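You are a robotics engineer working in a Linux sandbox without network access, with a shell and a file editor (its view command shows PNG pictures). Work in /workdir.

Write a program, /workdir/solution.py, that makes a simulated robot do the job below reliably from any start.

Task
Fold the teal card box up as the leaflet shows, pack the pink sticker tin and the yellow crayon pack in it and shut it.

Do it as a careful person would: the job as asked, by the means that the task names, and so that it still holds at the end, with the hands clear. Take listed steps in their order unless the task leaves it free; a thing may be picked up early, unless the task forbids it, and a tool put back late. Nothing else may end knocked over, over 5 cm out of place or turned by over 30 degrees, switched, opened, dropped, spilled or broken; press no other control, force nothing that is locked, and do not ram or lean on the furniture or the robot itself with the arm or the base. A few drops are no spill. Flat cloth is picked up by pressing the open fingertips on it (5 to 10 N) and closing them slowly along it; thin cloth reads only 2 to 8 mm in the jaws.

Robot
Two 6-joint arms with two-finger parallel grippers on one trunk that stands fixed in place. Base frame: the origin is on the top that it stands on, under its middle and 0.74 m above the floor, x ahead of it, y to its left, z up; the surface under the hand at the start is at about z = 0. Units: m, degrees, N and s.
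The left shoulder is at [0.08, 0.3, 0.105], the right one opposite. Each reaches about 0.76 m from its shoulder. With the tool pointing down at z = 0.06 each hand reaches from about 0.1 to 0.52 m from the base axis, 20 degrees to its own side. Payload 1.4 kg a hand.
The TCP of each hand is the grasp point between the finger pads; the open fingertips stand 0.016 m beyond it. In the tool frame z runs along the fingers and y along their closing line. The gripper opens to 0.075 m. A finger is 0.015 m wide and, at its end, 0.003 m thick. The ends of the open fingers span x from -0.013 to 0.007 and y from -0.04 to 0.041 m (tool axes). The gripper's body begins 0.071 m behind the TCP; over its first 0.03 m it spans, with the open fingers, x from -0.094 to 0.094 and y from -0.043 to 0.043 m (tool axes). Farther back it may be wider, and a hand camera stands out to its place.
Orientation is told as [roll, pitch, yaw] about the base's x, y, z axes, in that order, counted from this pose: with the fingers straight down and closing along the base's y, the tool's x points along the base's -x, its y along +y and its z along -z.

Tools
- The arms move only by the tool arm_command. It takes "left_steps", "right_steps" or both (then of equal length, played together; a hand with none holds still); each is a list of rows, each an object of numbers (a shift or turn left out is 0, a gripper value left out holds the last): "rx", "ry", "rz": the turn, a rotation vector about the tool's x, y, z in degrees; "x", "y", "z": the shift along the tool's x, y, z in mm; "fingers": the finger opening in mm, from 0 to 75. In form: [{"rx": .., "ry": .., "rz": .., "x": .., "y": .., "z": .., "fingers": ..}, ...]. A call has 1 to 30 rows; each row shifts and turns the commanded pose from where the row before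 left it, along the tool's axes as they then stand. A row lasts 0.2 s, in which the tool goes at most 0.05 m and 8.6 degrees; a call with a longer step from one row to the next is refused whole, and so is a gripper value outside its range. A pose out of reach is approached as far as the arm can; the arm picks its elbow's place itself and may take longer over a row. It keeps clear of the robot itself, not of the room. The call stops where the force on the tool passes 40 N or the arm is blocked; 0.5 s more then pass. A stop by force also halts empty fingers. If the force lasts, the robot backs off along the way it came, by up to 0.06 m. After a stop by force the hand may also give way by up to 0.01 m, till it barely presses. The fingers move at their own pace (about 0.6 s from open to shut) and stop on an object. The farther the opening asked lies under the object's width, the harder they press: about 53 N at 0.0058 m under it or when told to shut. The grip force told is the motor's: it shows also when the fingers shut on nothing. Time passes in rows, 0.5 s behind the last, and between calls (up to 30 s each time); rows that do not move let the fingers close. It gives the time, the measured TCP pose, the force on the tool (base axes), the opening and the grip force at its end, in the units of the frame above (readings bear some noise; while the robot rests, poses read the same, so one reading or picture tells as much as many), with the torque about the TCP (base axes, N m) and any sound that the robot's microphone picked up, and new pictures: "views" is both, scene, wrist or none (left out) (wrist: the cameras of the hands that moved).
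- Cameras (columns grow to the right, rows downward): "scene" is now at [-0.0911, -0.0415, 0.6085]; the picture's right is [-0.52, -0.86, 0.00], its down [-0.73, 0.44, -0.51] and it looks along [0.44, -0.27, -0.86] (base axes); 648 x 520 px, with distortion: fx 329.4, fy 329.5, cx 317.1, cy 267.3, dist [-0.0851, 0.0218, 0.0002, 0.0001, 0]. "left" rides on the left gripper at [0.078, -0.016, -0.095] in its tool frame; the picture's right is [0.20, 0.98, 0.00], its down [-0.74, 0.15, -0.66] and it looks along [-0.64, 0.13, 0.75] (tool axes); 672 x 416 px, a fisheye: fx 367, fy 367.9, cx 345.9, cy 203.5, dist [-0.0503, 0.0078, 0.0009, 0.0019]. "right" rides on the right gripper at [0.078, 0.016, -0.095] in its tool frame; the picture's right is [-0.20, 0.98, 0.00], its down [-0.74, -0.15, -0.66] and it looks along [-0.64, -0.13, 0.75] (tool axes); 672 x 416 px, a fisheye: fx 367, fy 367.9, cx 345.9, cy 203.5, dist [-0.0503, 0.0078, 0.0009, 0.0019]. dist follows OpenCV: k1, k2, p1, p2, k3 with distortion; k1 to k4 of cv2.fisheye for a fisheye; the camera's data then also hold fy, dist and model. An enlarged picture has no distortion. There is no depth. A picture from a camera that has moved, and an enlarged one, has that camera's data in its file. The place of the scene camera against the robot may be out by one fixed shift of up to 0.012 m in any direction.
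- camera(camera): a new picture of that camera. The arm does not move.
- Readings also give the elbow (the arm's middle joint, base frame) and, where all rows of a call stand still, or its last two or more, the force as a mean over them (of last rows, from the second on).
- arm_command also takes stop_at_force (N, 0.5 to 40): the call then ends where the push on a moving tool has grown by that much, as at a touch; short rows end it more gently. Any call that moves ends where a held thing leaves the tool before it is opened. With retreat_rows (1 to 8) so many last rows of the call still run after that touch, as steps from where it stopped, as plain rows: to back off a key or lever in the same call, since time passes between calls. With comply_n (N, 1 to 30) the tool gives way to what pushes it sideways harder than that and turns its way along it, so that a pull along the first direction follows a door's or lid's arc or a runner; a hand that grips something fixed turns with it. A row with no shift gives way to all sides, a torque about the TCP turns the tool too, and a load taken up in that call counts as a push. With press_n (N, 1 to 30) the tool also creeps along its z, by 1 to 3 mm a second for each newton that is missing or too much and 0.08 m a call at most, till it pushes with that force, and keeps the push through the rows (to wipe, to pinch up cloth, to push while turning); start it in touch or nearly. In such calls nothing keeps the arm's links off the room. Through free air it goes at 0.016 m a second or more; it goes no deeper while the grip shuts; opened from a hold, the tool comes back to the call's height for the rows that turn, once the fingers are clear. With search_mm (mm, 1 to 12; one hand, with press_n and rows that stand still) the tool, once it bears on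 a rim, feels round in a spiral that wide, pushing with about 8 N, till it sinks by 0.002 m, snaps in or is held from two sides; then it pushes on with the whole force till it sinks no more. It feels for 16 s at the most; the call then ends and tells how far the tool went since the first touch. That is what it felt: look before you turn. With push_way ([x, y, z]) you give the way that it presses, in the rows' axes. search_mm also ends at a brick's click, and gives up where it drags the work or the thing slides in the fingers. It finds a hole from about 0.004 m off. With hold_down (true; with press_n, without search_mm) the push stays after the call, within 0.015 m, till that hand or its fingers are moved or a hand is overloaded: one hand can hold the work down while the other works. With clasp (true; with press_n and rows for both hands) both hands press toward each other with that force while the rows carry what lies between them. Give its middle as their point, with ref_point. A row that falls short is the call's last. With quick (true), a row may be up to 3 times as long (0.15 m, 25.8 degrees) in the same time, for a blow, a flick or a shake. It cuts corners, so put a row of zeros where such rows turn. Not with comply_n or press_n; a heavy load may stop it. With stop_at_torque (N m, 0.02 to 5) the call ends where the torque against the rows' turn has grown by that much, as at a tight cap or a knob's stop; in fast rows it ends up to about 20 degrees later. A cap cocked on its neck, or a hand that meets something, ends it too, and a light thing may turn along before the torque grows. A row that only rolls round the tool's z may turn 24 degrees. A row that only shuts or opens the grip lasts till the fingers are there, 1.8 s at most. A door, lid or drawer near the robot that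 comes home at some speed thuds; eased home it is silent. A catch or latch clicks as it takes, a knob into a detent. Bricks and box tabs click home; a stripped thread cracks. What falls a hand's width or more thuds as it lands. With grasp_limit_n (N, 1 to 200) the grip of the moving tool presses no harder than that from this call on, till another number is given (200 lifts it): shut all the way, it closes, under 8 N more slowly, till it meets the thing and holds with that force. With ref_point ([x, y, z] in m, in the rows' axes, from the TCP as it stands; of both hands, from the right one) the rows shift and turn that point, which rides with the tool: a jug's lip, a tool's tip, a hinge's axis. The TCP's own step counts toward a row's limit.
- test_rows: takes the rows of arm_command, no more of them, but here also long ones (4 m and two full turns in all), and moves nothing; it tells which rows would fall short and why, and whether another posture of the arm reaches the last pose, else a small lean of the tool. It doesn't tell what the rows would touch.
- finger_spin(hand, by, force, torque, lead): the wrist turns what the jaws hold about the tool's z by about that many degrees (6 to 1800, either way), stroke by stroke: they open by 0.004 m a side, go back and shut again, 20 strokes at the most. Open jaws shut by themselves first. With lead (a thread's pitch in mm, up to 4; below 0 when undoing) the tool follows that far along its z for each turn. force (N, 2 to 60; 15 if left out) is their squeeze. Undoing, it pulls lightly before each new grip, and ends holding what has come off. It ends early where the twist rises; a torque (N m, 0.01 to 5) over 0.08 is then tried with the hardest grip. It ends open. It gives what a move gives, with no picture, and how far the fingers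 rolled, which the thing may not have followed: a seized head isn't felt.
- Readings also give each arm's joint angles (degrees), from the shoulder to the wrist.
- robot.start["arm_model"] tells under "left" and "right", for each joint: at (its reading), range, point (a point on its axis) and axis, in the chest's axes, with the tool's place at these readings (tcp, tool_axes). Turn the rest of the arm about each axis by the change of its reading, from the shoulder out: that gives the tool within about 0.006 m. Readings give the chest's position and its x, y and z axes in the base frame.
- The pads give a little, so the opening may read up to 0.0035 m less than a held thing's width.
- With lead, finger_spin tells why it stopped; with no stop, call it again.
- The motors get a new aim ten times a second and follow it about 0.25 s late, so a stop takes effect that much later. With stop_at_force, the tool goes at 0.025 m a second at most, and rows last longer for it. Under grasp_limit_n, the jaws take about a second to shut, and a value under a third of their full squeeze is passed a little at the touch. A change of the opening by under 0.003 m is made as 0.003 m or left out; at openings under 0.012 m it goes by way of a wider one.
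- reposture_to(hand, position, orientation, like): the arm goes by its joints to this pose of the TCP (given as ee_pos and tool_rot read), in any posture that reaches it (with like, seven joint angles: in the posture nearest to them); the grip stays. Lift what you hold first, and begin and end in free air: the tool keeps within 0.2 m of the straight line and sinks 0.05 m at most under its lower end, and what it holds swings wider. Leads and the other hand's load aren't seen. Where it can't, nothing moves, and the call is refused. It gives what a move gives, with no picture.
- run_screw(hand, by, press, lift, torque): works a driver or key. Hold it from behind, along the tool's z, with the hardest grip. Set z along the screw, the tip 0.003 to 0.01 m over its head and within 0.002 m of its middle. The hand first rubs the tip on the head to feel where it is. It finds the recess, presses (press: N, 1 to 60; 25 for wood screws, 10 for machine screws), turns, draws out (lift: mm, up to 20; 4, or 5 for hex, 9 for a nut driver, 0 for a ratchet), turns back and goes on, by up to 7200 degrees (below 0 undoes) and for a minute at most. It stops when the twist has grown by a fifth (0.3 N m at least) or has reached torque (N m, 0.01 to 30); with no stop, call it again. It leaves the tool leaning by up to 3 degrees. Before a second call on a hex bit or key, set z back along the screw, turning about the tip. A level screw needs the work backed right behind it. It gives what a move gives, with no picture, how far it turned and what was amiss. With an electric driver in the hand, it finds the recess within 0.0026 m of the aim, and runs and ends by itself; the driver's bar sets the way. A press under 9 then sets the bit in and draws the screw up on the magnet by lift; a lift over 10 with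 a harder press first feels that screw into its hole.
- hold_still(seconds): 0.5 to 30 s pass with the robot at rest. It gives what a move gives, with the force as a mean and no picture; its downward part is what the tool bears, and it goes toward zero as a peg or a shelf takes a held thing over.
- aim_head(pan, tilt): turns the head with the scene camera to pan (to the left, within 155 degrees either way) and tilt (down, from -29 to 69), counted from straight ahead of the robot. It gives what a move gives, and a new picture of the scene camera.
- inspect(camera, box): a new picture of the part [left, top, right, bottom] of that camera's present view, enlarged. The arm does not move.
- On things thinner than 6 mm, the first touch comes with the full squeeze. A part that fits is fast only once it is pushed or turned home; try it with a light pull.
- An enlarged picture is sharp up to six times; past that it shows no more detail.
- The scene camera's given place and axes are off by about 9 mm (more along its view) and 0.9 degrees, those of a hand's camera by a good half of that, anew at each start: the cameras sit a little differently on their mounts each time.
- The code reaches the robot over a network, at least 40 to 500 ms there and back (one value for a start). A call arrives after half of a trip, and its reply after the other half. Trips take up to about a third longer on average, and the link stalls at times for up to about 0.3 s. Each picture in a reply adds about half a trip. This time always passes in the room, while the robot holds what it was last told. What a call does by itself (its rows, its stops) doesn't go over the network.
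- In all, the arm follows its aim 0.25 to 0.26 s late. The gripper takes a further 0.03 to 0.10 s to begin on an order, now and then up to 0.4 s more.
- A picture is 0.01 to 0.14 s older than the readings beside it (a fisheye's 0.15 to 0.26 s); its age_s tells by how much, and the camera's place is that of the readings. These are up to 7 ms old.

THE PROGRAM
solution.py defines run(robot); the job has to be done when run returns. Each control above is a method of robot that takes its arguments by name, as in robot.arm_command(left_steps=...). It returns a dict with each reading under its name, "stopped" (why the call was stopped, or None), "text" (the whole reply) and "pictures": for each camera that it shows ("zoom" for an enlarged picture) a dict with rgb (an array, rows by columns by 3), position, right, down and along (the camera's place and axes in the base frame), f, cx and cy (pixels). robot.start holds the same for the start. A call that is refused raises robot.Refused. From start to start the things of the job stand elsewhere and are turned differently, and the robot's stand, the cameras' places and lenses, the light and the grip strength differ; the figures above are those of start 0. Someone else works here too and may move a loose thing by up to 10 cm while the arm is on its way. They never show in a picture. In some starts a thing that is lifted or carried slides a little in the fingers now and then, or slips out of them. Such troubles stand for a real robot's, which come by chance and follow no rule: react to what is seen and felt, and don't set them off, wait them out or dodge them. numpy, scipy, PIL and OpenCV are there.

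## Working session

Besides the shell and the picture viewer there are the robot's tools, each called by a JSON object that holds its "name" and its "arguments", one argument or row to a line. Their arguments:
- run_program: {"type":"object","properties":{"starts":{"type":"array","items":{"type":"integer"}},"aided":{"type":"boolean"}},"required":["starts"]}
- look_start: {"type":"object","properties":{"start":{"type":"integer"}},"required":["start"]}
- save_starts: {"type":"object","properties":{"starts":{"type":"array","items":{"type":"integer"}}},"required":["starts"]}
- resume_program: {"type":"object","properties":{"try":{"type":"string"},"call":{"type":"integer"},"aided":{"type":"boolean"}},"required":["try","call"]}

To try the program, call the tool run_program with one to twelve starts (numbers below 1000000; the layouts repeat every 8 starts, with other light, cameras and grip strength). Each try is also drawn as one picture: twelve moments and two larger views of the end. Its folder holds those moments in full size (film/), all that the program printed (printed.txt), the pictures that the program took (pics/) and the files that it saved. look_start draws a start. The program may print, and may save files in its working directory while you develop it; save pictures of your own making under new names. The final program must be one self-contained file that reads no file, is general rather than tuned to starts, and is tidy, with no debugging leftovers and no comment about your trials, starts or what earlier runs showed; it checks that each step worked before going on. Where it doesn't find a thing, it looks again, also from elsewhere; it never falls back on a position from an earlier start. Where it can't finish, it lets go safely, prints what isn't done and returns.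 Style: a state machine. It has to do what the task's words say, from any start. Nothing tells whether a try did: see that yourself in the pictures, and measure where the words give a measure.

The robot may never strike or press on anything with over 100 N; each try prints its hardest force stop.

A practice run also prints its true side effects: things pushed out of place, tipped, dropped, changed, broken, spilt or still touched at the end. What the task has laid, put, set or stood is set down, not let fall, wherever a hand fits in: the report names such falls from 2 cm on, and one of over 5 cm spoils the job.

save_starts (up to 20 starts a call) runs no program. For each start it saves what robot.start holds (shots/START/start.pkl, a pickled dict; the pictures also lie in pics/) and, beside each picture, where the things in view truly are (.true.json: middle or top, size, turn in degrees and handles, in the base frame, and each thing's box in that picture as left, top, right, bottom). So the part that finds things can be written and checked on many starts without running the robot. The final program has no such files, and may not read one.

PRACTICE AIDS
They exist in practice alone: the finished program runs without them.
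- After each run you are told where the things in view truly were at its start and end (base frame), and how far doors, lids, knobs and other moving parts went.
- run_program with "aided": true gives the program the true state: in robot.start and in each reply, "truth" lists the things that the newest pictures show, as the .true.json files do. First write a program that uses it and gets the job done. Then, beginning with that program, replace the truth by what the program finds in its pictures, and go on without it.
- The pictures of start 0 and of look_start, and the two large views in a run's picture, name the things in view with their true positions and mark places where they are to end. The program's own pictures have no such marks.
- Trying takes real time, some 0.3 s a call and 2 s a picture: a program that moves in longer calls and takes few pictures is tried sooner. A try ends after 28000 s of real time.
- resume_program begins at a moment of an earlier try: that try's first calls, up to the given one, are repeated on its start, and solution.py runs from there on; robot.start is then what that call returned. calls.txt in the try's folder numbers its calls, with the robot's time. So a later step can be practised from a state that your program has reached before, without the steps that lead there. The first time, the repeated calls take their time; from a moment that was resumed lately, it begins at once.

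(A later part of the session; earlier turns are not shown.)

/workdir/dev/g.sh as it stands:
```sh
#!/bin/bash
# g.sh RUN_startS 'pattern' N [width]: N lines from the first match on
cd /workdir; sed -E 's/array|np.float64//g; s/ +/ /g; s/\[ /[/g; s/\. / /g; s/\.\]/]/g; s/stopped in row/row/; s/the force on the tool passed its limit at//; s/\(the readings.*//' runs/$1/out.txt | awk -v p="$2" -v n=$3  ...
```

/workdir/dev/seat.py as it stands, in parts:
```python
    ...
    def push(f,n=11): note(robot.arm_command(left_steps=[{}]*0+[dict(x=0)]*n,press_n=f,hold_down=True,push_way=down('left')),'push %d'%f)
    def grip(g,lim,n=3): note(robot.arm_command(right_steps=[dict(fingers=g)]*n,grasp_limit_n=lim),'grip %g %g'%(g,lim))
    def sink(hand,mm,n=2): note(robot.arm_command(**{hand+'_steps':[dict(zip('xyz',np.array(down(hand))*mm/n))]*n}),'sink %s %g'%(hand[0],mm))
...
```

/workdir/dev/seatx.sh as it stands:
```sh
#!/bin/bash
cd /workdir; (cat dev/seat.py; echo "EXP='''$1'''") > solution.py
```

{"name": "resume_program", "arguments": {
  "try": "079_start26",
  "call": 449,
  "aided": true
}}

```text
start 26: the program ran to its end; ended at 1237 s after 27 calls; force stops 0; side effects: mail box front is still touched; mail box roll is still touched; mail box inner is still touched; picture: runs/083_start26/film.png
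truly, at the start (base frame, m): teal card box middle [0.165, 0.125, 0.002], turned 12.0 degrees; pink sticker tin middle [0.037, -0.107, 0.009], turned 11.0 degrees; teal card box inside top [0.165, 0.127, 0.003], turned 12.0 degrees; yellow crayon pack middle [0.219, -0.141, 0.008], turned 6.0 degrees; teal card box right back ear middle [0.261, 0.256, 0.002], turned to 0.0 degrees (shut 90.0, open 0.0); card box leaflet middle [0.459, 0.308, 0.133], turned -76.0 degrees; teal card box right lid wing middle [0.227, 0.363, 0.002], turned to 0.0 degrees (shut 90.0, open 0.0); teal card box right side middle [0.283, 0.15, 0.002], turned to -0.0 degrees (shut 90.0, open 0.0); teal card box back wall middle [0.142, 0.234, 0.002], turned to -0.0 degrees (shut 90.0, open 0.0); teal card box lid middle [0.12, 0.337, 0.002], turned to 0.0 degrees (shut 90.0, open 0.0); teal card box lid flap middle [0.1, 0.436, 0.002], turned to 0.0 degrees (shut 90.0, open 0.0); teal card box right front ear middle [0.305, 0.045, 0.002], turned to -0.0 degrees (shut 90.0, open 0.0); teal card box left lid wing middle [0.013, 0.318, 0.002], turned to 0.0 degrees (shut 90.0, open 0.0); teal card box left back ear middle [0.025, 0.206, 0.002], turned to 0.0 degrees (shut 90.0, open 0.0); teal card box front wall middle [0.188, 0.017, 0.002], turned to -0.0 degrees (shut 90.0, open 0.0); teal card box inner wall middle [0.202, -0.046, 0.002], turned to -0.0 degrees (shut 90.0, open 0.0)
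truly, at the end (base frame, m): teal card box middle [0.218, 0.209, 0.002], turned 14.0 degrees; pink sticker tin middle [0.419, -0.368, 0.009], turned 15.0 degrees; teal card box inside top [0.218, 0.211, 0.004], turned 14.0 degrees; yellow crayon pack middle [0.263, -0.382, 0.008], turned 5.0 degrees; teal card box left front ear middle [0.177, 0.118, 0.03], turned to 89.6 degrees (shut 90.0, open 0.0); teal card box inner wall middle [0.236, 0.136, 0.033], turned to 110.2 degrees (shut 90.0, open 0.0); teal card box front wall middle [0.238, 0.13, 0.031], turned to 90.0 degrees (shut 90.0, open 0.0); teal card box wall top middle [0.237, 0.133, 0.061], turned to 69.9 degrees (shut 90.0, open 0.0); teal card box left side middle [0.13, 0.187, 0.031], turned to 91.4 degrees (shut 90.0, open 0.0); teal card box right side middle [0.308, 0.231, 0.031], turned to 88.3 degrees (shut 90.0, open 0.0); teal card box left back ear middle [0.14, 0.271, 0.031], turned to 87.7 degrees (shut 90.0, open 0.0); teal card box right back ear middle [0.261, 0.299, 0.032], turned to 92.5 degrees (shut 90.0, open 0.0); teal card box back wall middle [0.192, 0.317, 0.002], turned to -0.6 degrees (shut 90.0, open 0.0); card box leaflet middle [0.459, 0.308, 0.133], turned -76.0 degrees; teal card box lid middle [0.167, 0.419, 0.002], turned to 0.0 degrees (shut 90.0, open 0.0); teal card box left lid wing middle [0.06, 0.396, 0.002], turned to 0.2 degrees (shut 90.0, open 0.0)
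truly, parts that move: teal card box right back ear turns from 90 (shut) to 0 (open) degrees: 0 at the start, 0 to 92.6 on the way, 92.5 at the end; teal card box right lid wing turns from 90 (shut) to 0 (open) degrees: 0 at the start, 0 to 0 on the way, 0 at the end; teal card box right side turns from 90 (shut) to 0 (open) degrees: -0 at the start, -0 to 91.5 on the way, 88.3 at the end; teal card box back wall turns from 90 (shut) to 0 (open) degrees: -0 at the start, -0.8 to -0 on the way, -0.6 at the end; teal card box lid turns from 90 (shut) to 0 (open) degrees: 0 at the start, -0.1 to 0.1 on the way, 0 at the end; teal card box lid flap turns from 90 (shut) to 0 (open) degrees: 0 at the start, 0 to 0 on the way, 0 at the end; teal card box right front ear turns from 90 (shut) to 0 (open) degrees: -0 at the start, -0 to -0 on the way, -0 at the end; teal card box left lid wing turns from 90 (shut) to 0 (open) degrees: 0 at the start, 0 to 0.2 on the way, 0.2 at the end
```

```bash
cd /workdir; cut -c1-200 runs/083_start26/out.txt
```

```text
start          fw 90.5 wt 58.9 iw 120.6  y 6.4 z 1.96  gap 8.5 gf 30 FL 20 FR 2 zL 77.5 ears [90.0] tilt 1  
push 8         fw 90.5 wt 59.0 iw 120.5  y 6.4 z 1.95  gap 8.5 gf 30 FL 10 FR 2 zL 78.2 ears [90.0] tilt 0  
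grip 8 200     fw 90.5 wt 58.9 iw 120.6  y 6.4 z 1.96  gap 8.3 gf 58 FL 8 FR 5 zL 78.2 ears [89.9] tilt 1  
grip 13 200    fw 90.1 wt 58.3 iw 116.5  y 11.2 z 2.30  gap 13.9 gf 1 FL 10 FR -0 zL 78.2 ears [89.7] tilt 0  
push 30        fw 89.6 wt 70.0 iw 105.6  y 10.9 z 1.08  gap 13.0 gf 0 FL 30 FR -0 zL 71.6 ears [89.6] tilt 0  
push 4         fw 89.6 wt 69.3 iw 105.8  y 11.4 z 1.20  gap 13.1 gf 1 FL 5 FR 0 zL 77.6 ears [89.6] tilt 0  
grip 9 200     fw 90.0 wt 69.1 iw 110.9  y 6.4 z 0.93  gap 9.2 gf 5 FL 6 FR 0 zL 77.6 ears [89.6] tilt 0  
grip 13 200    fw 89.7 wt 67.4 iw 108.1  y 10.9 z 1.35  gap 13.3 gf 1 FL 6 FR 1 zL 77.8 ears [89.6] tilt 0  
grip 8 200     fw 90.1 wt 67.7 iw 112.3  y 6.3 z 1.07  gap 8.6 gf 35 FL 6 FR 1 zL 77.8 ears [89.7] tilt 0  
grip 13 200    fw 89.7 wt 66.5 iw 108.8  y 11.1 z 1.47  gap 12.8 gf 1 FL 4 FR -0 zL 78.0 ears [89.6] tilt 0  
grip 7 200     fw 90.1 wt 67.4 iw 112.6  y 6.3 z 1.10  gap 8.8 gf 19 FL 5 FR 0 zL 77.9 ears [89.7] tilt 0  
grip 13 200    fw 89.8 wt 66.0 iw 109.8  y 10.6 z 1.46  gap 13.0 gf 1 FL 5 FR 1 zL 78.1 ears [89.6] tilt 0  
grip 6 200     fw 90.1 wt 66.7 iw 113.2  y 6.4 z 1.18  gap 8.6 gf 28 FL 1 FR 2 zL 78.0 ears [89.7] tilt 0  
grip 13 200    fw 89.8 wt 64.7 iw 110.5  y 11.1 z 1.65  gap 12.8 gf 1 FL 2 FR 0 zL 78.3 ears [89.6] tilt 0  
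grip 0 8       fw 90.2 wt 65.3 iw 114.6  y 6.3 z 1.32  gap 9.0 gf 12 FL 4 FR 0 zL 78.0 ears [89.8] tilt 0  
grip 13 200    fw 89.8 wt 64.8 iw 110.1  y 11.4 z 1.67  gap 13.1 gf 1 FL 7 FR -0 zL 78.0 ears [89.6] tilt 0  
grip 0 5       fw 90.2 wt 65.6 iw 114.2  y 6.4 z 1.29  gap 9.0 gf 9 FL 5 FR 2 zL 77.8 ears [89.7] tilt 0  
grip 18 200    fw 89.6 wt 64.3 iw 108.2  y 13.9 z 2.05  gap 18.2 gf 1 FL 8 FR 1 zL 78.0 ears [89.6] tilt 0  
grip 0 8       fw 90.2 wt 65.3 iw 114.6  y 6.3 z 1.32  gap 8.5 gf 34 FL 4 FR 2 zL 77.8 ears [89.8] tilt 0  
grip 18 200    fw 89.4 wt 62.8 iw 107.1  y 16.5 z 2.70  gap 17.6 gf 0 FL 6 FR 0 zL 77.9 ears [89.6] tilt 0  
grip 0 12      fw 90.3 wt 63.8 iw 115.9  y 6.4 z 1.47  gap 8.5 gf 35 FL 4 FR 3 zL 77.8 ears [89.8] tilt 0  
grip 18 200    fw 89.7 wt 63.3 iw 109.8  y 13.2 z 2.06  gap 18.5 gf 0 FL 7 FR 1 zL 77.8 ears [89.6] tilt 0  
grip 8 200     fw 90.3 wt 63.8 iw 116.0  y 6.3 z 1.47  gap 9.0 gf 11 FL 5 FR 2 zL 77.4 ears [89.8] tilt 0  
push 30        fw 90.0 wt 68.9 iw 111.1  y 6.3 z 0.95  gap 9.2 gf 11 FL 32 FR -0 zL 70.8 ears [89.6] tilt 0  
push 4         fw 90.0 wt 68.9 iw 111.1  y 6.3 z 0.95  gap 9.0 gf 11 FL 6 FR 0 zL 76.8 ears [89.6] tilt 0  
grip 13 200    fw 89.7 wt 66.7 iw 108.1  y 11.6 z 1.50  gap 13.1 gf 1 FL 6 FR -0 zL 77.2 ears [89.6] tilt 0  
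grip 7 200     fw 90.0 wt 69.6 iw 110.5  y 6.3 z 0.87  gap 8.6 gf 36 FL 3 FR 4 zL 76.9 ears [89.6] tilt 0  
push 30        fw 90.0 wt 69.9 iw 110.2  y 6.3 z 0.84  gap 8.6 gf 36 FL 32 FR 2 zL 70.7 ears [89.6] tilt 0  
```

```bash
cd /workdir && dev/seatx.sh "$(python3 -c "print(';'.join('push(5);grip(14,200);grip(%g,200);push(%d);push(30)'%(g,f) for g,f in ((9.6,20),(9.3,20),(9.9,20),(9.0,20),(9.6,20))))")"
```

```text
(no output)
```

{"name": "resume_program", "arguments": {
  "try": "079_start26",
  "call": 449,
  "aided": true
}}

```text
start 26: the program ran to its end; ended at 1220 s after 15 calls; force stops 0; side effects: mail box front is still touched; mail box roll is still touched; mail box inner is still touched; picture: runs/084_start26/film.png
truly, at the start (base frame, m): teal card box middle [0.165, 0.125, 0.002], turned 12.0 degrees; pink sticker tin middle [0.037, -0.107, 0.009], turned 11.0 degrees; teal card box inside top [0.165, 0.127, 0.003], turned 12.0 degrees; yellow crayon pack middle [0.219, -0.141, 0.008], turned 6.0 degrees; teal card box right back ear middle [0.261, 0.256, 0.002], turned to 0.0 degrees (shut 90.0, open 0.0); card box leaflet middle [0.459, 0.308, 0.133], turned -76.0 degrees; teal card box right lid wing middle [0.227, 0.363, 0.002], turned to 0.0 degrees (shut 90.0, open 0.0); teal card box right side middle [0.283, 0.15, 0.002], turned to -0.0 degrees (shut 90.0, open 0.0); teal card box back wall middle [0.142, 0.234, 0.002], turned to -0.0 degrees (shut 90.0, open 0.0); teal card box lid middle [0.12, 0.337, 0.002], turned to 0.0 degrees (shut 90.0, open 0.0); teal card box lid flap middle [0.1, 0.436, 0.002], turned to 0.0 degrees (shut 90.0, open 0.0); teal card box right front ear middle [0.305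, 0.045, 0.002], turned to -0.0 degrees (shut 90.0, open 0.0); teal card box left lid wing middle [0.013, 0.318, 0.002], turned to 0.0 degrees (shut 90.0, open 0.0); teal card box left back ear middle [0.025, 0.206, 0.002], turned to 0.0 degrees (shut 90.0, open 0.0); teal card box front wall middle [0.188, 0.017, 0.002], turned to -0.0 degrees (shut 90.0, open 0.0); teal card box inner wall middle [0.202, -0.046, 0.002], turned to -0.0 degrees (shut 90.0, open 0.0)
truly, at the end (base frame, m): teal card box middle [0.219, 0.209, 0.002], turned 13.0 degrees; pink sticker tin middle [0.419, -0.368, 0.009], turned 15.0 degrees; teal card box inside top [0.218, 0.21, 0.004], turned 13.0 degrees; yellow crayon pack middle [0.263, -0.382, 0.008], turned 5.0 degrees; teal card box left front ear middle [0.177, 0.118, 0.03], turned to 89.6 degrees (shut 90.0, open 0.0); teal card box inner wall middle [0.236, 0.135, 0.032], turned to 100.2 degrees (shut 90.0, open 0.0); teal card box front wall middle [0.238, 0.129, 0.031], turned to 89.7 degrees (shut 90.0, open 0.0); teal card box wall top middle [0.237, 0.132, 0.06], turned to 80.1 degrees (shut 90.0, open 0.0); teal card box left side middle [0.131, 0.187, 0.031], turned to 91.3 degrees (shut 90.0, open 0.0); teal card box right side middle [0.308, 0.23, 0.031], turned to 90.1 degrees (shut 90.0, open 0.0); teal card box left back ear middle [0.141, 0.271, 0.031], turned to 87.9 degrees (shut 90.0, open 0.0); teal card box right back ear middle [0.261, 0.298, 0.032], turned to 92.6 degrees (shut 90.0, open 0.0); teal card box back wall middle [0.193, 0.316, 0.003], turned to -0.9 degrees (shut 90.0, open 0.0); card box leaflet middle [0.459, 0.308, 0.133], turned -76.0 degrees; teal card box lid middle [0.169, 0.419,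 0.002], turned to 0.1 degrees (shut 90.0, open 0.0); teal card box left lid wing middle [0.061, 0.397, 0.002], turned to 0.2 degrees (shut 90.0, open 0.0)
truly, parts that move: teal card box right back ear turns from 90 (shut) to 0 (open) degrees: 0 at the start, 0 to 92.6 on the way, 92.6 at the end; teal card box right lid wing turns from 90 (shut) to 0 (open) degrees: 0 at the start, 0 to 0 on the way, 0 at the end; teal card box right side turns from 90 (shut) to 0 (open) degrees: -0 at the start, -0 to 91.5 on the way, 90.1 at the end; teal card box back wall turns from 90 (shut) to 0 (open) degrees: -0 at the start, -0.9 to -0 on the way, -0.9 at the end; teal card box lid turns from 90 (shut) to 0 (open) degrees: 0 at the start, -0.1 to 0.2 on the way, 0.1 at the end; teal card box lid flap turns from 90 (shut) to 0 (open) degrees: 0 at the start, 0 to 0 on the way, 0 at the end; teal card box right front ear turns from 90 (shut) to 0 (open) degrees: -0 at the start, -0 to -0 on the way, -0 at the end; teal card box left lid wing turns from 90 (shut) to 0 (open) degrees: 0 at the start, 0 to 0.2 on the way, 0.2 at the end
```

```bash
cd /workdir; cut -c1-200 runs/084_start26/out.txt | sed 's/ears.*tilt//'
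```

```text
start          fw 90.5 wt 58.9 iw 120.6  y 6.4 z 1.96  gap 8.5 gf 30 FL 20 FR 2 zL 77.5  1  
push 5         fw 90.5 wt 59.0 iw 120.5  y 6.4 z 1.95  gap 8.5 gf 31 FL 8 FR 2 zL 78.3  0  
grip 14 200    fw 90.3 wt 56.1 iw 119.0  y 10.7 z 2.45  gap 12.4 gf 2 FL 8 FR 0 zL 78.5  0  
grip 9.6 200   fw 90.4 wt 57.6 iw 120.7  y 7.5 z 2.12  gap 9.7 gf 5 FL 6 FR -0 zL 78.6  0  stopped in row 3 (right hand): the held thing left the tool; the commanded pose is now the me
push 20        fw 90.1 wt 67.7 iw 112.2  y 6.4 z 1.07  gap 9.4 gf 2 FL 19 FR 0 zL 76.9  0  
push 30        fw 89.9 wt 70.6 iw 109.5  y 6.3 z 0.77  gap 9.4 gf 3 FL 29 FR -0 zL 71.7  0  
push 5         fw 90.0 wt 69.5 iw 110.4  y 6.5 z 0.88  gap 9.4 gf 3 FL 7 FR 2 zL 77.4  0  
grip 14 200    fw 89.6 wt 67.1 iw 107.0  y 12.4 z 1.55  gap 14.4 gf 0 FL 7 FR 1 zL 77.8  0  
grip 9.3 200   fw 90.1 wt 67.6 iw 112.3  y 6.4 z 1.08  gap 9.4 gf 3 FL 5 FR 1 zL 77.9  0  
push 20        fw 90.0 wt 68.9 iw 111.1  y 6.3 z 0.95  gap 9.4 gf 3 FL 20 FR 0 zL 76.7  0  
push 30        fw 89.7 wt 78.1 iw 102.2  y 6.3 z -0.06  gap 9.5 gf 4 FL 27 FR 0 zL 71.0  0  
push 5         fw 89.7 wt 79.0 iw 101.3  y 6.4 z -0.17  gap 9.5 gf 4 FL 4 FR -1 zL 77.0  0  
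grip 14 200    fw 89.7 wt 77.3 iw 101.8  y 7.6 z 0.04  gap 14.6 gf 0 FL 8 FR 0 zL 76.9  0  
grip 9.9 200   fw 89.8 wt 77.2 iw 103.1  y 6.3 z 0.03  gap 9.5 gf 3 FL 8 FR -1 zL 77.0  0  
push 20        fw 89.7 wt 78.2 iw 102.1  y 6.3 z -0.08  gap 9.5 gf 3 FL 20 FR 0 zL 75.6  0  
push 30        fw 89.7 wt 80.1 iw 100.2  y 6.4 z -0.30  gap 9.5 gf 3 FL 30 FR 2 zL 70.9  0 click, click 
```

```bash
cd /workdir && dev/seatx.sh "$(python3 -c "print(';'.join('push(5);grip(14,200);grip(%g,200);push(30);sink(\"left\",2.5,3);sink(\"right\",5,5);sink(\"right\",-5,2)'%g for g in (8.8,9.0,9.3)))")"
```

```text
(no output)
```

{"name": "resume_program", "arguments": {
  "try": "079_start26",
  "call": 449,
  "aided": true
}}

```text
start 26: the program ran to its end; ended at 1196 s after 6 calls; force stops 0; side effects: mail box front is still touched; mail box roll is still touched; mail box inner is still touched; picture: runs/085_start26/film.png
truly, at the start (base frame, m): teal card box middle [0.165, 0.125, 0.002], turned 12.0 degrees; pink sticker tin middle [0.037, -0.107, 0.009], turned 11.0 degrees; teal card box inside top [0.165, 0.127, 0.003], turned 12.0 degrees; yellow crayon pack middle [0.219, -0.141, 0.008], turned 6.0 degrees; teal card box right back ear middle [0.261, 0.256, 0.002], turned to 0.0 degrees (shut 90.0, open 0.0); card box leaflet middle [0.459, 0.308, 0.133], turned -76.0 degrees; teal card box right lid wing middle [0.227, 0.363, 0.002], turned to 0.0 degrees (shut 90.0, open 0.0); teal card box right side middle [0.283, 0.15, 0.002], turned to -0.0 degrees (shut 90.0, open 0.0); teal card box back wall middle [0.142, 0.234, 0.002], turned to -0.0 degrees (shut 90.0, open 0.0); teal card box lid middle [0.12, 0.337, 0.002], turned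 to 0.0 degrees (shut 90.0, open 0.0); teal card box lid flap middle [0.1, 0.436, 0.002], turned to 0.0 degrees (shut 90.0, open 0.0); teal card box right front ear middle [0.305, 0.045, 0.002], turned to -0.0 degrees (shut 90.0, open 0.0); teal card box left lid wing middle [0.013, 0.318, 0.002], turned to 0.0 degrees (shut 90.0, open 0.0); teal card box left back ear middle [0.025, 0.206, 0.002], turned to 0.0 degrees (shut 90.0, open 0.0); teal card box front wall middle [0.188, 0.017, 0.002], turned to -0.0 degrees (shut 90.0, open 0.0); teal card box inner wall middle [0.202, -0.046, 0.002], turned to -0.0 degrees (shut 90.0, open 0.0)
truly, at the end (base frame, m): teal card box middle [0.218, 0.208, 0.002], turned 14.0 degrees; pink sticker tin middle [0.419, -0.368, 0.009], turned 15.0 degrees; teal card box inside top [0.218, 0.21, 0.004], turned 14.0 degrees; yellow crayon pack middle [0.263, -0.382, 0.008], turned 5.0 degrees; teal card box left front ear middle [0.178, 0.117, 0.03], turned to 89.6 degrees (shut 90.0, open 0.0); teal card box inner wall middle [0.236, 0.135, 0.032], turned to 100.0 degrees (shut 90.0, open 0.0); teal card box front wall middle [0.238, 0.129, 0.031], turned to 89.7 degrees (shut 90.0, open 0.0); teal card box wall top middle [0.237, 0.132, 0.06], turned to 80.3 degrees (shut 90.0, open 0.0); teal card box left side middle [0.13, 0.186, 0.031], turned to 91.3 degrees (shut 90.0, open 0.0); teal card box right side middle [0.307, 0.23, 0.031], turned to 90.4 degrees (shut 90.0, open 0.0); teal card box left back ear middle [0.14, 0.27, 0.031], turned to 87.9 degrees (shut 90.0, open 0.0); teal card box right back ear middle [0.26, 0.297, 0.031], turned to 92.6 degrees (shut 90.0, open 0.0); teal card box back wall middle [0.192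, 0.316, 0.003], turned to -0.8 degrees (shut 90.0, open 0.0); card box leaflet middle [0.459, 0.308, 0.133], turned -76.0 degrees; teal card box lid middle [0.166, 0.418, 0.002], turned to 0.1 degrees (shut 90.0, open 0.0); teal card box left lid wing middle [0.059, 0.395, 0.002], turned to 0.2 degrees (shut 90.0, open 0.0)
truly, parts that move: teal card box right back ear turns from 90 (shut) to 0 (open) degrees: 0 at the start, 0 to 92.6 on the way, 92.6 at the end; teal card box right lid wing turns from 90 (shut) to 0 (open) degrees: 0 at the start, 0 to 0 on the way, 0 at the end; teal card box right side turns from 90 (shut) to 0 (open) degrees: -0 at the start, -0 to 91.5 on the way, 90.4 at the end; teal card box back wall turns from 90 (shut) to 0 (open) degrees: -0 at the start, -0.8 to -0 on the way, -0.8 at the end; teal card box lid turns from 90 (shut) to 0 (open) degrees: 0 at the start, -0.1 to 0.1 on the way, 0.1 at the end; teal card box lid flap turns from 90 (shut) to 0 (open) degrees: 0 at the start, 0 to 0 on the way, 0 at the end; teal card box right front ear turns from 90 (shut) to 0 (open) degrees: -0 at the start, -0 to -0 on the way, -0 at the end; teal card box left lid wing turns from 90 (shut) to 0 (open) degrees: 0 at the start, 0 to 0.2 on the way, 0.2 at the end
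```

```bash
cd /workdir; cut -c1-200 runs/085_start26/out.txt | sed 's/ears.*tilt//'; dev/g.sh 079_start24 'FoldOver right lid wing' 42 190
```

```text
start          fw 90.5 wt 58.9 iw 120.6  y 6.4 z 1.96  gap 8.5 gf 30 FL 20 FR 2 zL 77.5  1  
push 5         fw 90.5 wt 59.0 iw 120.5  y 6.4 z 1.95  gap 8.5 gf 31 FL 8 FR 2 zL 78.3  0  
grip 14 200    fw 90.3 wt 56.1 iw 119.0  y 10.7 z 2.45  gap 12.4 gf 2 FL 8 FR 0 zL 78.5  0  
grip 8.8 200   fw 90.5 wt 59.0 iw 120.2  y 6.7 z 1.95  gap 9.2 gf 6 FL 6 FR 0 zL 78.4  0  stopped in row 3 (right hand): the held thing left the tool; the commanded pose is now the mea
push 30        fw 90.0 wt 69.1 iw 110.9  y 6.4 z 0.93  gap 9.2 gf 6 FL 29 FR 0 zL 71.9  0  
sink l 2.5     fw 90.0 wt 70.4 iw 109.7  y 6.3 z 0.78  gap 9.2 gf 7 FL 35 FR 0 zL 71.3  0  
sink r 5       fw 89.7 wt 80.3 iw 100.0  y 6.4 z -0.32  gap 9.4 gf 7 FL 32 FR 8 zL 70.6  0 click, click 
-- FoldOver right lid wing 14.6 left (-18, -30, -12, -1) [-60 180] call 548
 hold r tip [-63.6 180.2 2.1] lag [-3.6 0.2 0 ] F [-0.3 -5 19.7] gap 0.0 box 283 50 19 0 
 register left 73 1.0 [7.9 -3.5 2.1]
 landed l tip [-17.7 26.2 11.3] lag [0.2 -0.6 0.3] F [0.3 2.4 2.3] gap 35.9 box 283 50 19 0 
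 error 1.5 1.0
 hooked l tip [-17.5 21.3 16.9] lag [0.5 3.8 -2.1] F [-0 2.3 0 ] gap 36.3 box 283 50 19 0 rlw=25
 over l tip [-18.1 -21.3 9.2] lag [-0.1 31.9 -3.6] F [-1.7 7.7 1 ] gap 36.6 box 285 55 20 0 rlw=79
 press l tip [-18.1 -22.4 4.6] lag [-0.1 30.7 -1 ] F [-3.7 6.2 10.8] gap 36.6 box 285 55 21 0 rlw=78
 look 381 0.94 at [288 60 22] err [0.8 3.2 0.8] rlw+3 | rlw=42 | STATE 567 20m
-- FoldOver right lid wing 13.1 left (-18, -30, 0, -1) [-60 180] call 567
 hold r tip [-61.9 180 1 ] lag [-1.8 0.1 0.1] F [-3.6 -4.1 17.4] gap 0.0 box 288 60 22 0 
 register left 64 0.95 [8 -3.6 0.3]
 landed l tip [-18.2 15.9 29.3] lag [-0.2 -0.9 0.5] F [0.2 1.1 -0.3] gap 35.9 box 288 60 22 0 
 error -0.6 -0.6
 hooked l tip [-18.1 11.7 36.4] lag [-0.1 2.9 -2.5] F [-0.5 1.2 -1.4] gap 36.3 box 288 60 22 0 rlw=48
 over l tip [-15.6 -19 10.2] lag [2.4 33.4 -4 ] F [0.4 6 3.1] gap 36.6 box 288 60 22 0 rlw=83
 press l tip [-15.3 -19.5 1.9] lag [2.7 32.9 -0.9] F [-1.8 5.4 9.8] gap 36.6 box 288 60 22 0 rlw=80
 look 380 0.95 at [293 69 25] err [0.7 3.6 0.9] | rlw=46 | STATE 586 20m
-- FoldOver right lid wing 13.2 left (-30, -30, 0, -1) [-60 180] call 586
 hold r tip [-62.6 179.7 2.1] lag [-2.6 -0.3 -0 ] F [-0.3 -4.1 17.5] gap 0.0 box 293 69 26 0 
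 register left 68 0.97 [9.7 -4.3 1.3]
 landed l tip [-29.8 16.2 31.5] lag [0.2 -0.3 0.2] F [0.5 1 0 ] gap 35.9 box 293 69 26 0 
 error -2.2 -2.2
 hooked l tip [-29.8 11.4 38.6] lag [0.2 2.9 -2.9] F [-0.5 2.1 -1.3] gap 35.9 box 293 69 26 0 rlw=51
 over l tip [-28.3 -19.9 11 ] lag [1.7 31.7 -4.6] F [-0.8 5.3 2.2] gap 36.6 box 294 72 27 0 rlw=82
 press l tip [-28.9 -21.7 3.6] lag [1.1 29.9 -0.7] F [-1.4 7.3 9.6] gap 36.6 box 294 73 27 0 rlw=80
 look 364 0.95 at [297 80 29] err [0.8 2.9 0.6] | | STATE 605 21m
-- FoldOver right lid wing 6.6 left (-30, -22, 0, -1) [-60 180] call 605
 hold r tip [-63.2 181.5 2 ] lag [-3.1 1.5 -0 ] F [-2.8 -6.1 17 ] gap 0.0 box 297 80 29 0 
 register left 70 0.97 [10.1 -4.9 1.6]
 landed l tip [-29.9 15.7 28.1] lag [0.1 0.4 -0.1] F [-1.6 -0.1 0.5] gap 35.9 box 297 80 29 0 
 error -0.3 -0.3
 hooked l tip [-30.2 8.8 35.3] lag [-0.2 2.8 -1.8] F [-0.8 2.3 0.9] gap 36.3 box 297 80 29 0 rlw=53
 over l tip [-28.8 -19.6 11.1] lag [1.2 33.2 -1.6] F [-1.4 5.6 3.3] gap 36.6 box 297 81 30 0 rlw=87
 press l tip [-28.5 -20.2 2.1] lag [1.5 32.6 -0.7] F [-1.1 7.5 9.6] gap 36.6 box 297 81 30 0 rlw=84
 look 361 0.96 at [300 89 32] err [1.1 3.5 0.9] | | STATE 624 21m
-- FoldOver right lid wing 12.5 left (-18, -30, 0, -1) [-60 180] call 624
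 hold r tip [-61.9 180.6 2.1] lag [-1.9 0.7 -0 ] F [-1.5 -3.6 17.3] gap 0.0 box 300 89 32 0 
 register left 69 0.96 [10.4 -4.6 1.4]
 landed l tip [-18 14 31.8] lag [-0 -0.3 0.2] F [-0.9 1.5 -0.6] gap 35.9 box 300 89 32 0 
 error -0.9 -0.9
 hooked l tip [-17.7 9.4 39.4] lag [0.3 3.1 -2.3] F [-0.4 1.4 -1.4] gap 35.9 box 300 89 32 0 rlw=53
```

```bash
cd /workdir && for s in 24 28 29 30 32 34 39; do echo "== $s"; grep -A8 -E '^-- FoldOver (right|left) lid wing' runs/079_start$s/out.txt | grep -E '^--|register|over|hooked' | sed -E 's/ +/ /g; s/box [0-9]* -?[0-9]* -?[0-9]* [0-9]//; s/gap [0-9.]*//; s/\[ /[/g' | cut -c1-110 | head -$([ $s = 24 ] && echo 4 || echo 8); done; grep -B12 -m1 'FoldOver right lid wing' runs/079_start24/out.txt | cut -c1-170; sed -n 195,204p src/a_geom.py
```

```text
== 24
-- FoldOver right lid wing 14.6 left (-18, -30, -12, -1) [-60. 180.] call 548
 register left 73 1.0 [7.9 -3.5 2.1]
 hooked l tip [-17.5 21.3 16.9] lag [0.5 3.8 -2.1] F [-0. 2.3 0. ]   rlw=25
 over l tip [-18.1 -21.3 9.2] lag [-0.1 31.9 -3.6] F [-1.7 7.7 1. ]   rlw=79
== 28
-- FoldOver right lid wing 17.6 left (-5, -30, 0, 1) [-35. 260.] call 536
 register left 188 0.78 [2.4 1.7 0.4]
 hooked l tip [-5.8 22.4 18.8] lag [-0.8 3.2 -3. ] F [1.2 3.2 -0.2]   rlw=26
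 over l tip [-3.7 -42.4 14.6] lag [1.3 9.2 -1.1] F [0.4 3.9 4.1]   rlw=166
--
-- FoldOver left lid wing 17.0 right (30, -30, 0, 1) [35. 180.] call 591
 hooked r tip [29.1 25.5 17.8] lag [-0.9 4.5 -3.5] F [-0.4 2.8 -0.8]   llw=21
 over r tip [24.1 -35.9 15.8] lag [-5.9 14.4 -1.9] F [-0. 3.7 5.3]   llw=156
== 29
-- FoldOver right lid wing 16.6 left (-18, -30, -12, -1) [-60. 180.] call 608
 register left 90 0.98 [4.7 -6. 4.1]
 hooked l tip [-16. 22.6 16.1] lag [2. 4.3 -3.4] F [-0.3 3. -1.5]   rlw=24
 over l tip [-10. -17.1 12.3] lag [8. 35.5 -1.6] F [-0.7 7.4 3.3]   rlw=83
-- FoldOver right lid wing 15.1 left (-30, -30, -12, -1) [-60. 180.] call 627
 register left 88 0.97 [4.7 -7.3 4.7]
 hooked l tip [-31.9 10.5 34.8] lag [-1.9 1.6 -0.5] F [-0.8 2.3 0.6]   rlw=49
 over l tip [-25.2 -18.4 12. ] lag [4.8 35.2 -0. ] F [0.3 7.4 3.6]   rlw=84
== 30
-- FoldOver right lid wing 15.6 left (-18, -30, 0, -1) [-60. 180.] call 489
 register left 89 0.99 [5.6 -5.6 3.9]
 hooked l tip [-16.8 21. 19.6] lag [1.2 3.5 -1.4] F [-0. 2.8 -0.1]   rlw=28
 over l tip [-12.1 -19.9 10.1] lag [5.9 32.9 -3.3] F [-2.3 7.4 2.6]   rlw=80
-- FoldOver right lid wing 15.2 left (-30, -30, 0, -1) [-60. 180.] call 508
 register left 73 1.0 [5.4 -5.5 2.5]
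 hooked l tip [-29.7 12.5 34.8] lag [0.3 3. -2.6] F [0.1 1.8 -1.2]   rlw=47
 over l tip [-24.7 -19.2 10.2] lag [5.3 33.5 -3.4] F [-1.3 6.7 3.2]   rlw=83
== 32
-- FoldOver right lid wing 16.2 left (-18, -30, 0, -1) [-60. 180.] call 429
 register left 69 0.97 [8.5 -6.2 3.7]
 hooked l tip [-16.1 26.9 15.3] lag [1.9 4. -3.9] F [-1.3 2.8 -0.1]   rlw=16
 over l tip [-14.6 -18.4 14.7] lag [3.4 31.1 -4.6] F [0.1 5. 2.8]   rlw=82
-- FoldOver right lid wing 14.4 left (-5, -30, 0, -1) [-60. 180.] call 448
 register left 65 0.97 [8.5 -6. 4.3]
 hooked l tip [-5.4 11. 36.6] lag [-0.4 3.4 -0.5] F [-0.1 2. -0.8]   rlw=49
 over l tip [-1. -18.2 9.7] lag [4. 35.4 -2.5] F [0.2 6.4 4. ]   rlw=83
== 34
-- FoldOver right lid wing 17.1 left (-5, -30, 0, 1) [-60. 180.] call 404
 hooked l tip [-4.6 24.7 14. ] lag [0.4 3.6 -4.1] F [1. 3.2 -0.2]   rlw=18
 over l tip [-1.9 -43.6 15.6] lag [3.1 7.1 -1.6] F [0.3 0.8 4.2]   rlw=163
--
-- FoldOver left lid wing 17.0 right (30, -30, 0, 1) [35. 180.] call 461
 hooked r tip [29.7 23.8 23. ] lag [-0.3 4. -3.5] F [0.2 3.1 -0.4]   llw=27
 over r tip [24.8 -16.8 12.1] lag [-5.2 33.4 -5.9] F [-0.1 6.8 5.5]   llw=82
-- FoldOver left lid wing 13.0 right (18, -30, 0, 1) [35. 180.] call 480
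== 39
-- FoldOver right lid wing 16.4 left (-5, -30, 0, 1) [-60. 260.] call 513
 hooked l tip [-4.1 21.6 18.4] lag [0.9 1.9 -1.7] F [-0.7 1.2 -0.3]   rlw=25
 over l tip [-7.5 -38.3 14.4] lag [-2.5 13.2 -1.3] F [1.2 2.2 5.4]   rlw=167
--
-- FoldOver left lid wing 5.0 right (5, -30, -12, -1) [35. 260.] call 568
 hooked r tip [5.6 26. 18.1] lag [0.6 4.7 -2.1] F [-0.3 0.7 -0.8]   llw=20
 over r tip [11.4 -40. 18.2] lag [6.4 10.3 0.4] F [-0.9 3.7 5. ]   llw=159
-- LiftEdge lid flap 18.8 right (-30, 0, 1, 45) call 587
-- LiftEdge right lid wing 18.3 left (-30, 0, 1, 45) call 512
   pinch l tip [-30.1  18.1  -0.5] lag [-0.1 -2.7  0.1] F [ 3.3 -0.4 20.9] gap 64.8 box 269 38 18 0 
   roll l tip [-28.4   8.2  29.1] lag [1.6 8.2 5.3] F [ 0.5 -0.6  7.5] gap 57.3 box 275 43 18 0 
   look 393 0.94 at [275.  43.  19.] err [0.9 2.9 0.8]  |  | STATE 524 18m
-- LiftEdge right lid wing 17.0 left (-18, 0, 1, 45) call 524
   pinch l tip [-19.4  18.   -0.3] lag [-1.4 -2.8  0.1] F [ 4.1 -1.1 22. ] gap 64.8 box 275 44 18 0 
   roll l tip [-16.6   8.3  28.8] lag [1.4 8.3 4.8] F [1.6 0.1 7.3] gap 56.2 box 279 47 18 0 rlw=12
   look 397 0.94 at [279.  46.  18.] err [1.4 3.7 1.1]  | rlw=12 | STATE 536 19m
-- LiftEdge right lid wing 19.6 left (-18, 0, 1, 45) call 536
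   pinch l tip [-19.2  16.7  -0.9] lag [-1.2 -4.2  0.2] F [ 5.5  1.4 22.8] gap 63.6 box 280 47 18 0 
   roll l tip [-16.1   8.9  28.8] lag [1.9 8.7 5.8] F [1.3 1.5 5.1] gap 56.2 box 283 50 18 0 rlw=21
   look 398 0.94 at [283.  50.  19.] err [0.7 3.2 0.7]  | rlw=21 | STATE 548 19m
-- FoldOver right lid wing 14.6 left (-18, -30, -12, -1) [-60. 180.] call 548
def ear(way):
    return [(way * x, y) for x, y in [(-25.6, 0), (-25.6, 60.4), (17.5, 60.4), (27.7, 40.5), (27.7, 0)]]


def wing(way):
    return [(way * x, y) for x, y in [(-71, 0), (-68.9, 9.5), (-61.9, 19.6), (-50.6, 29.7), (-34.8, 39.8), (-15.4, 49.4),
                                      (49.9, 49.4), (69.4, 0)]]


SIDE = mirrored([(79.5, 0), (79.5, 58.2)])
```

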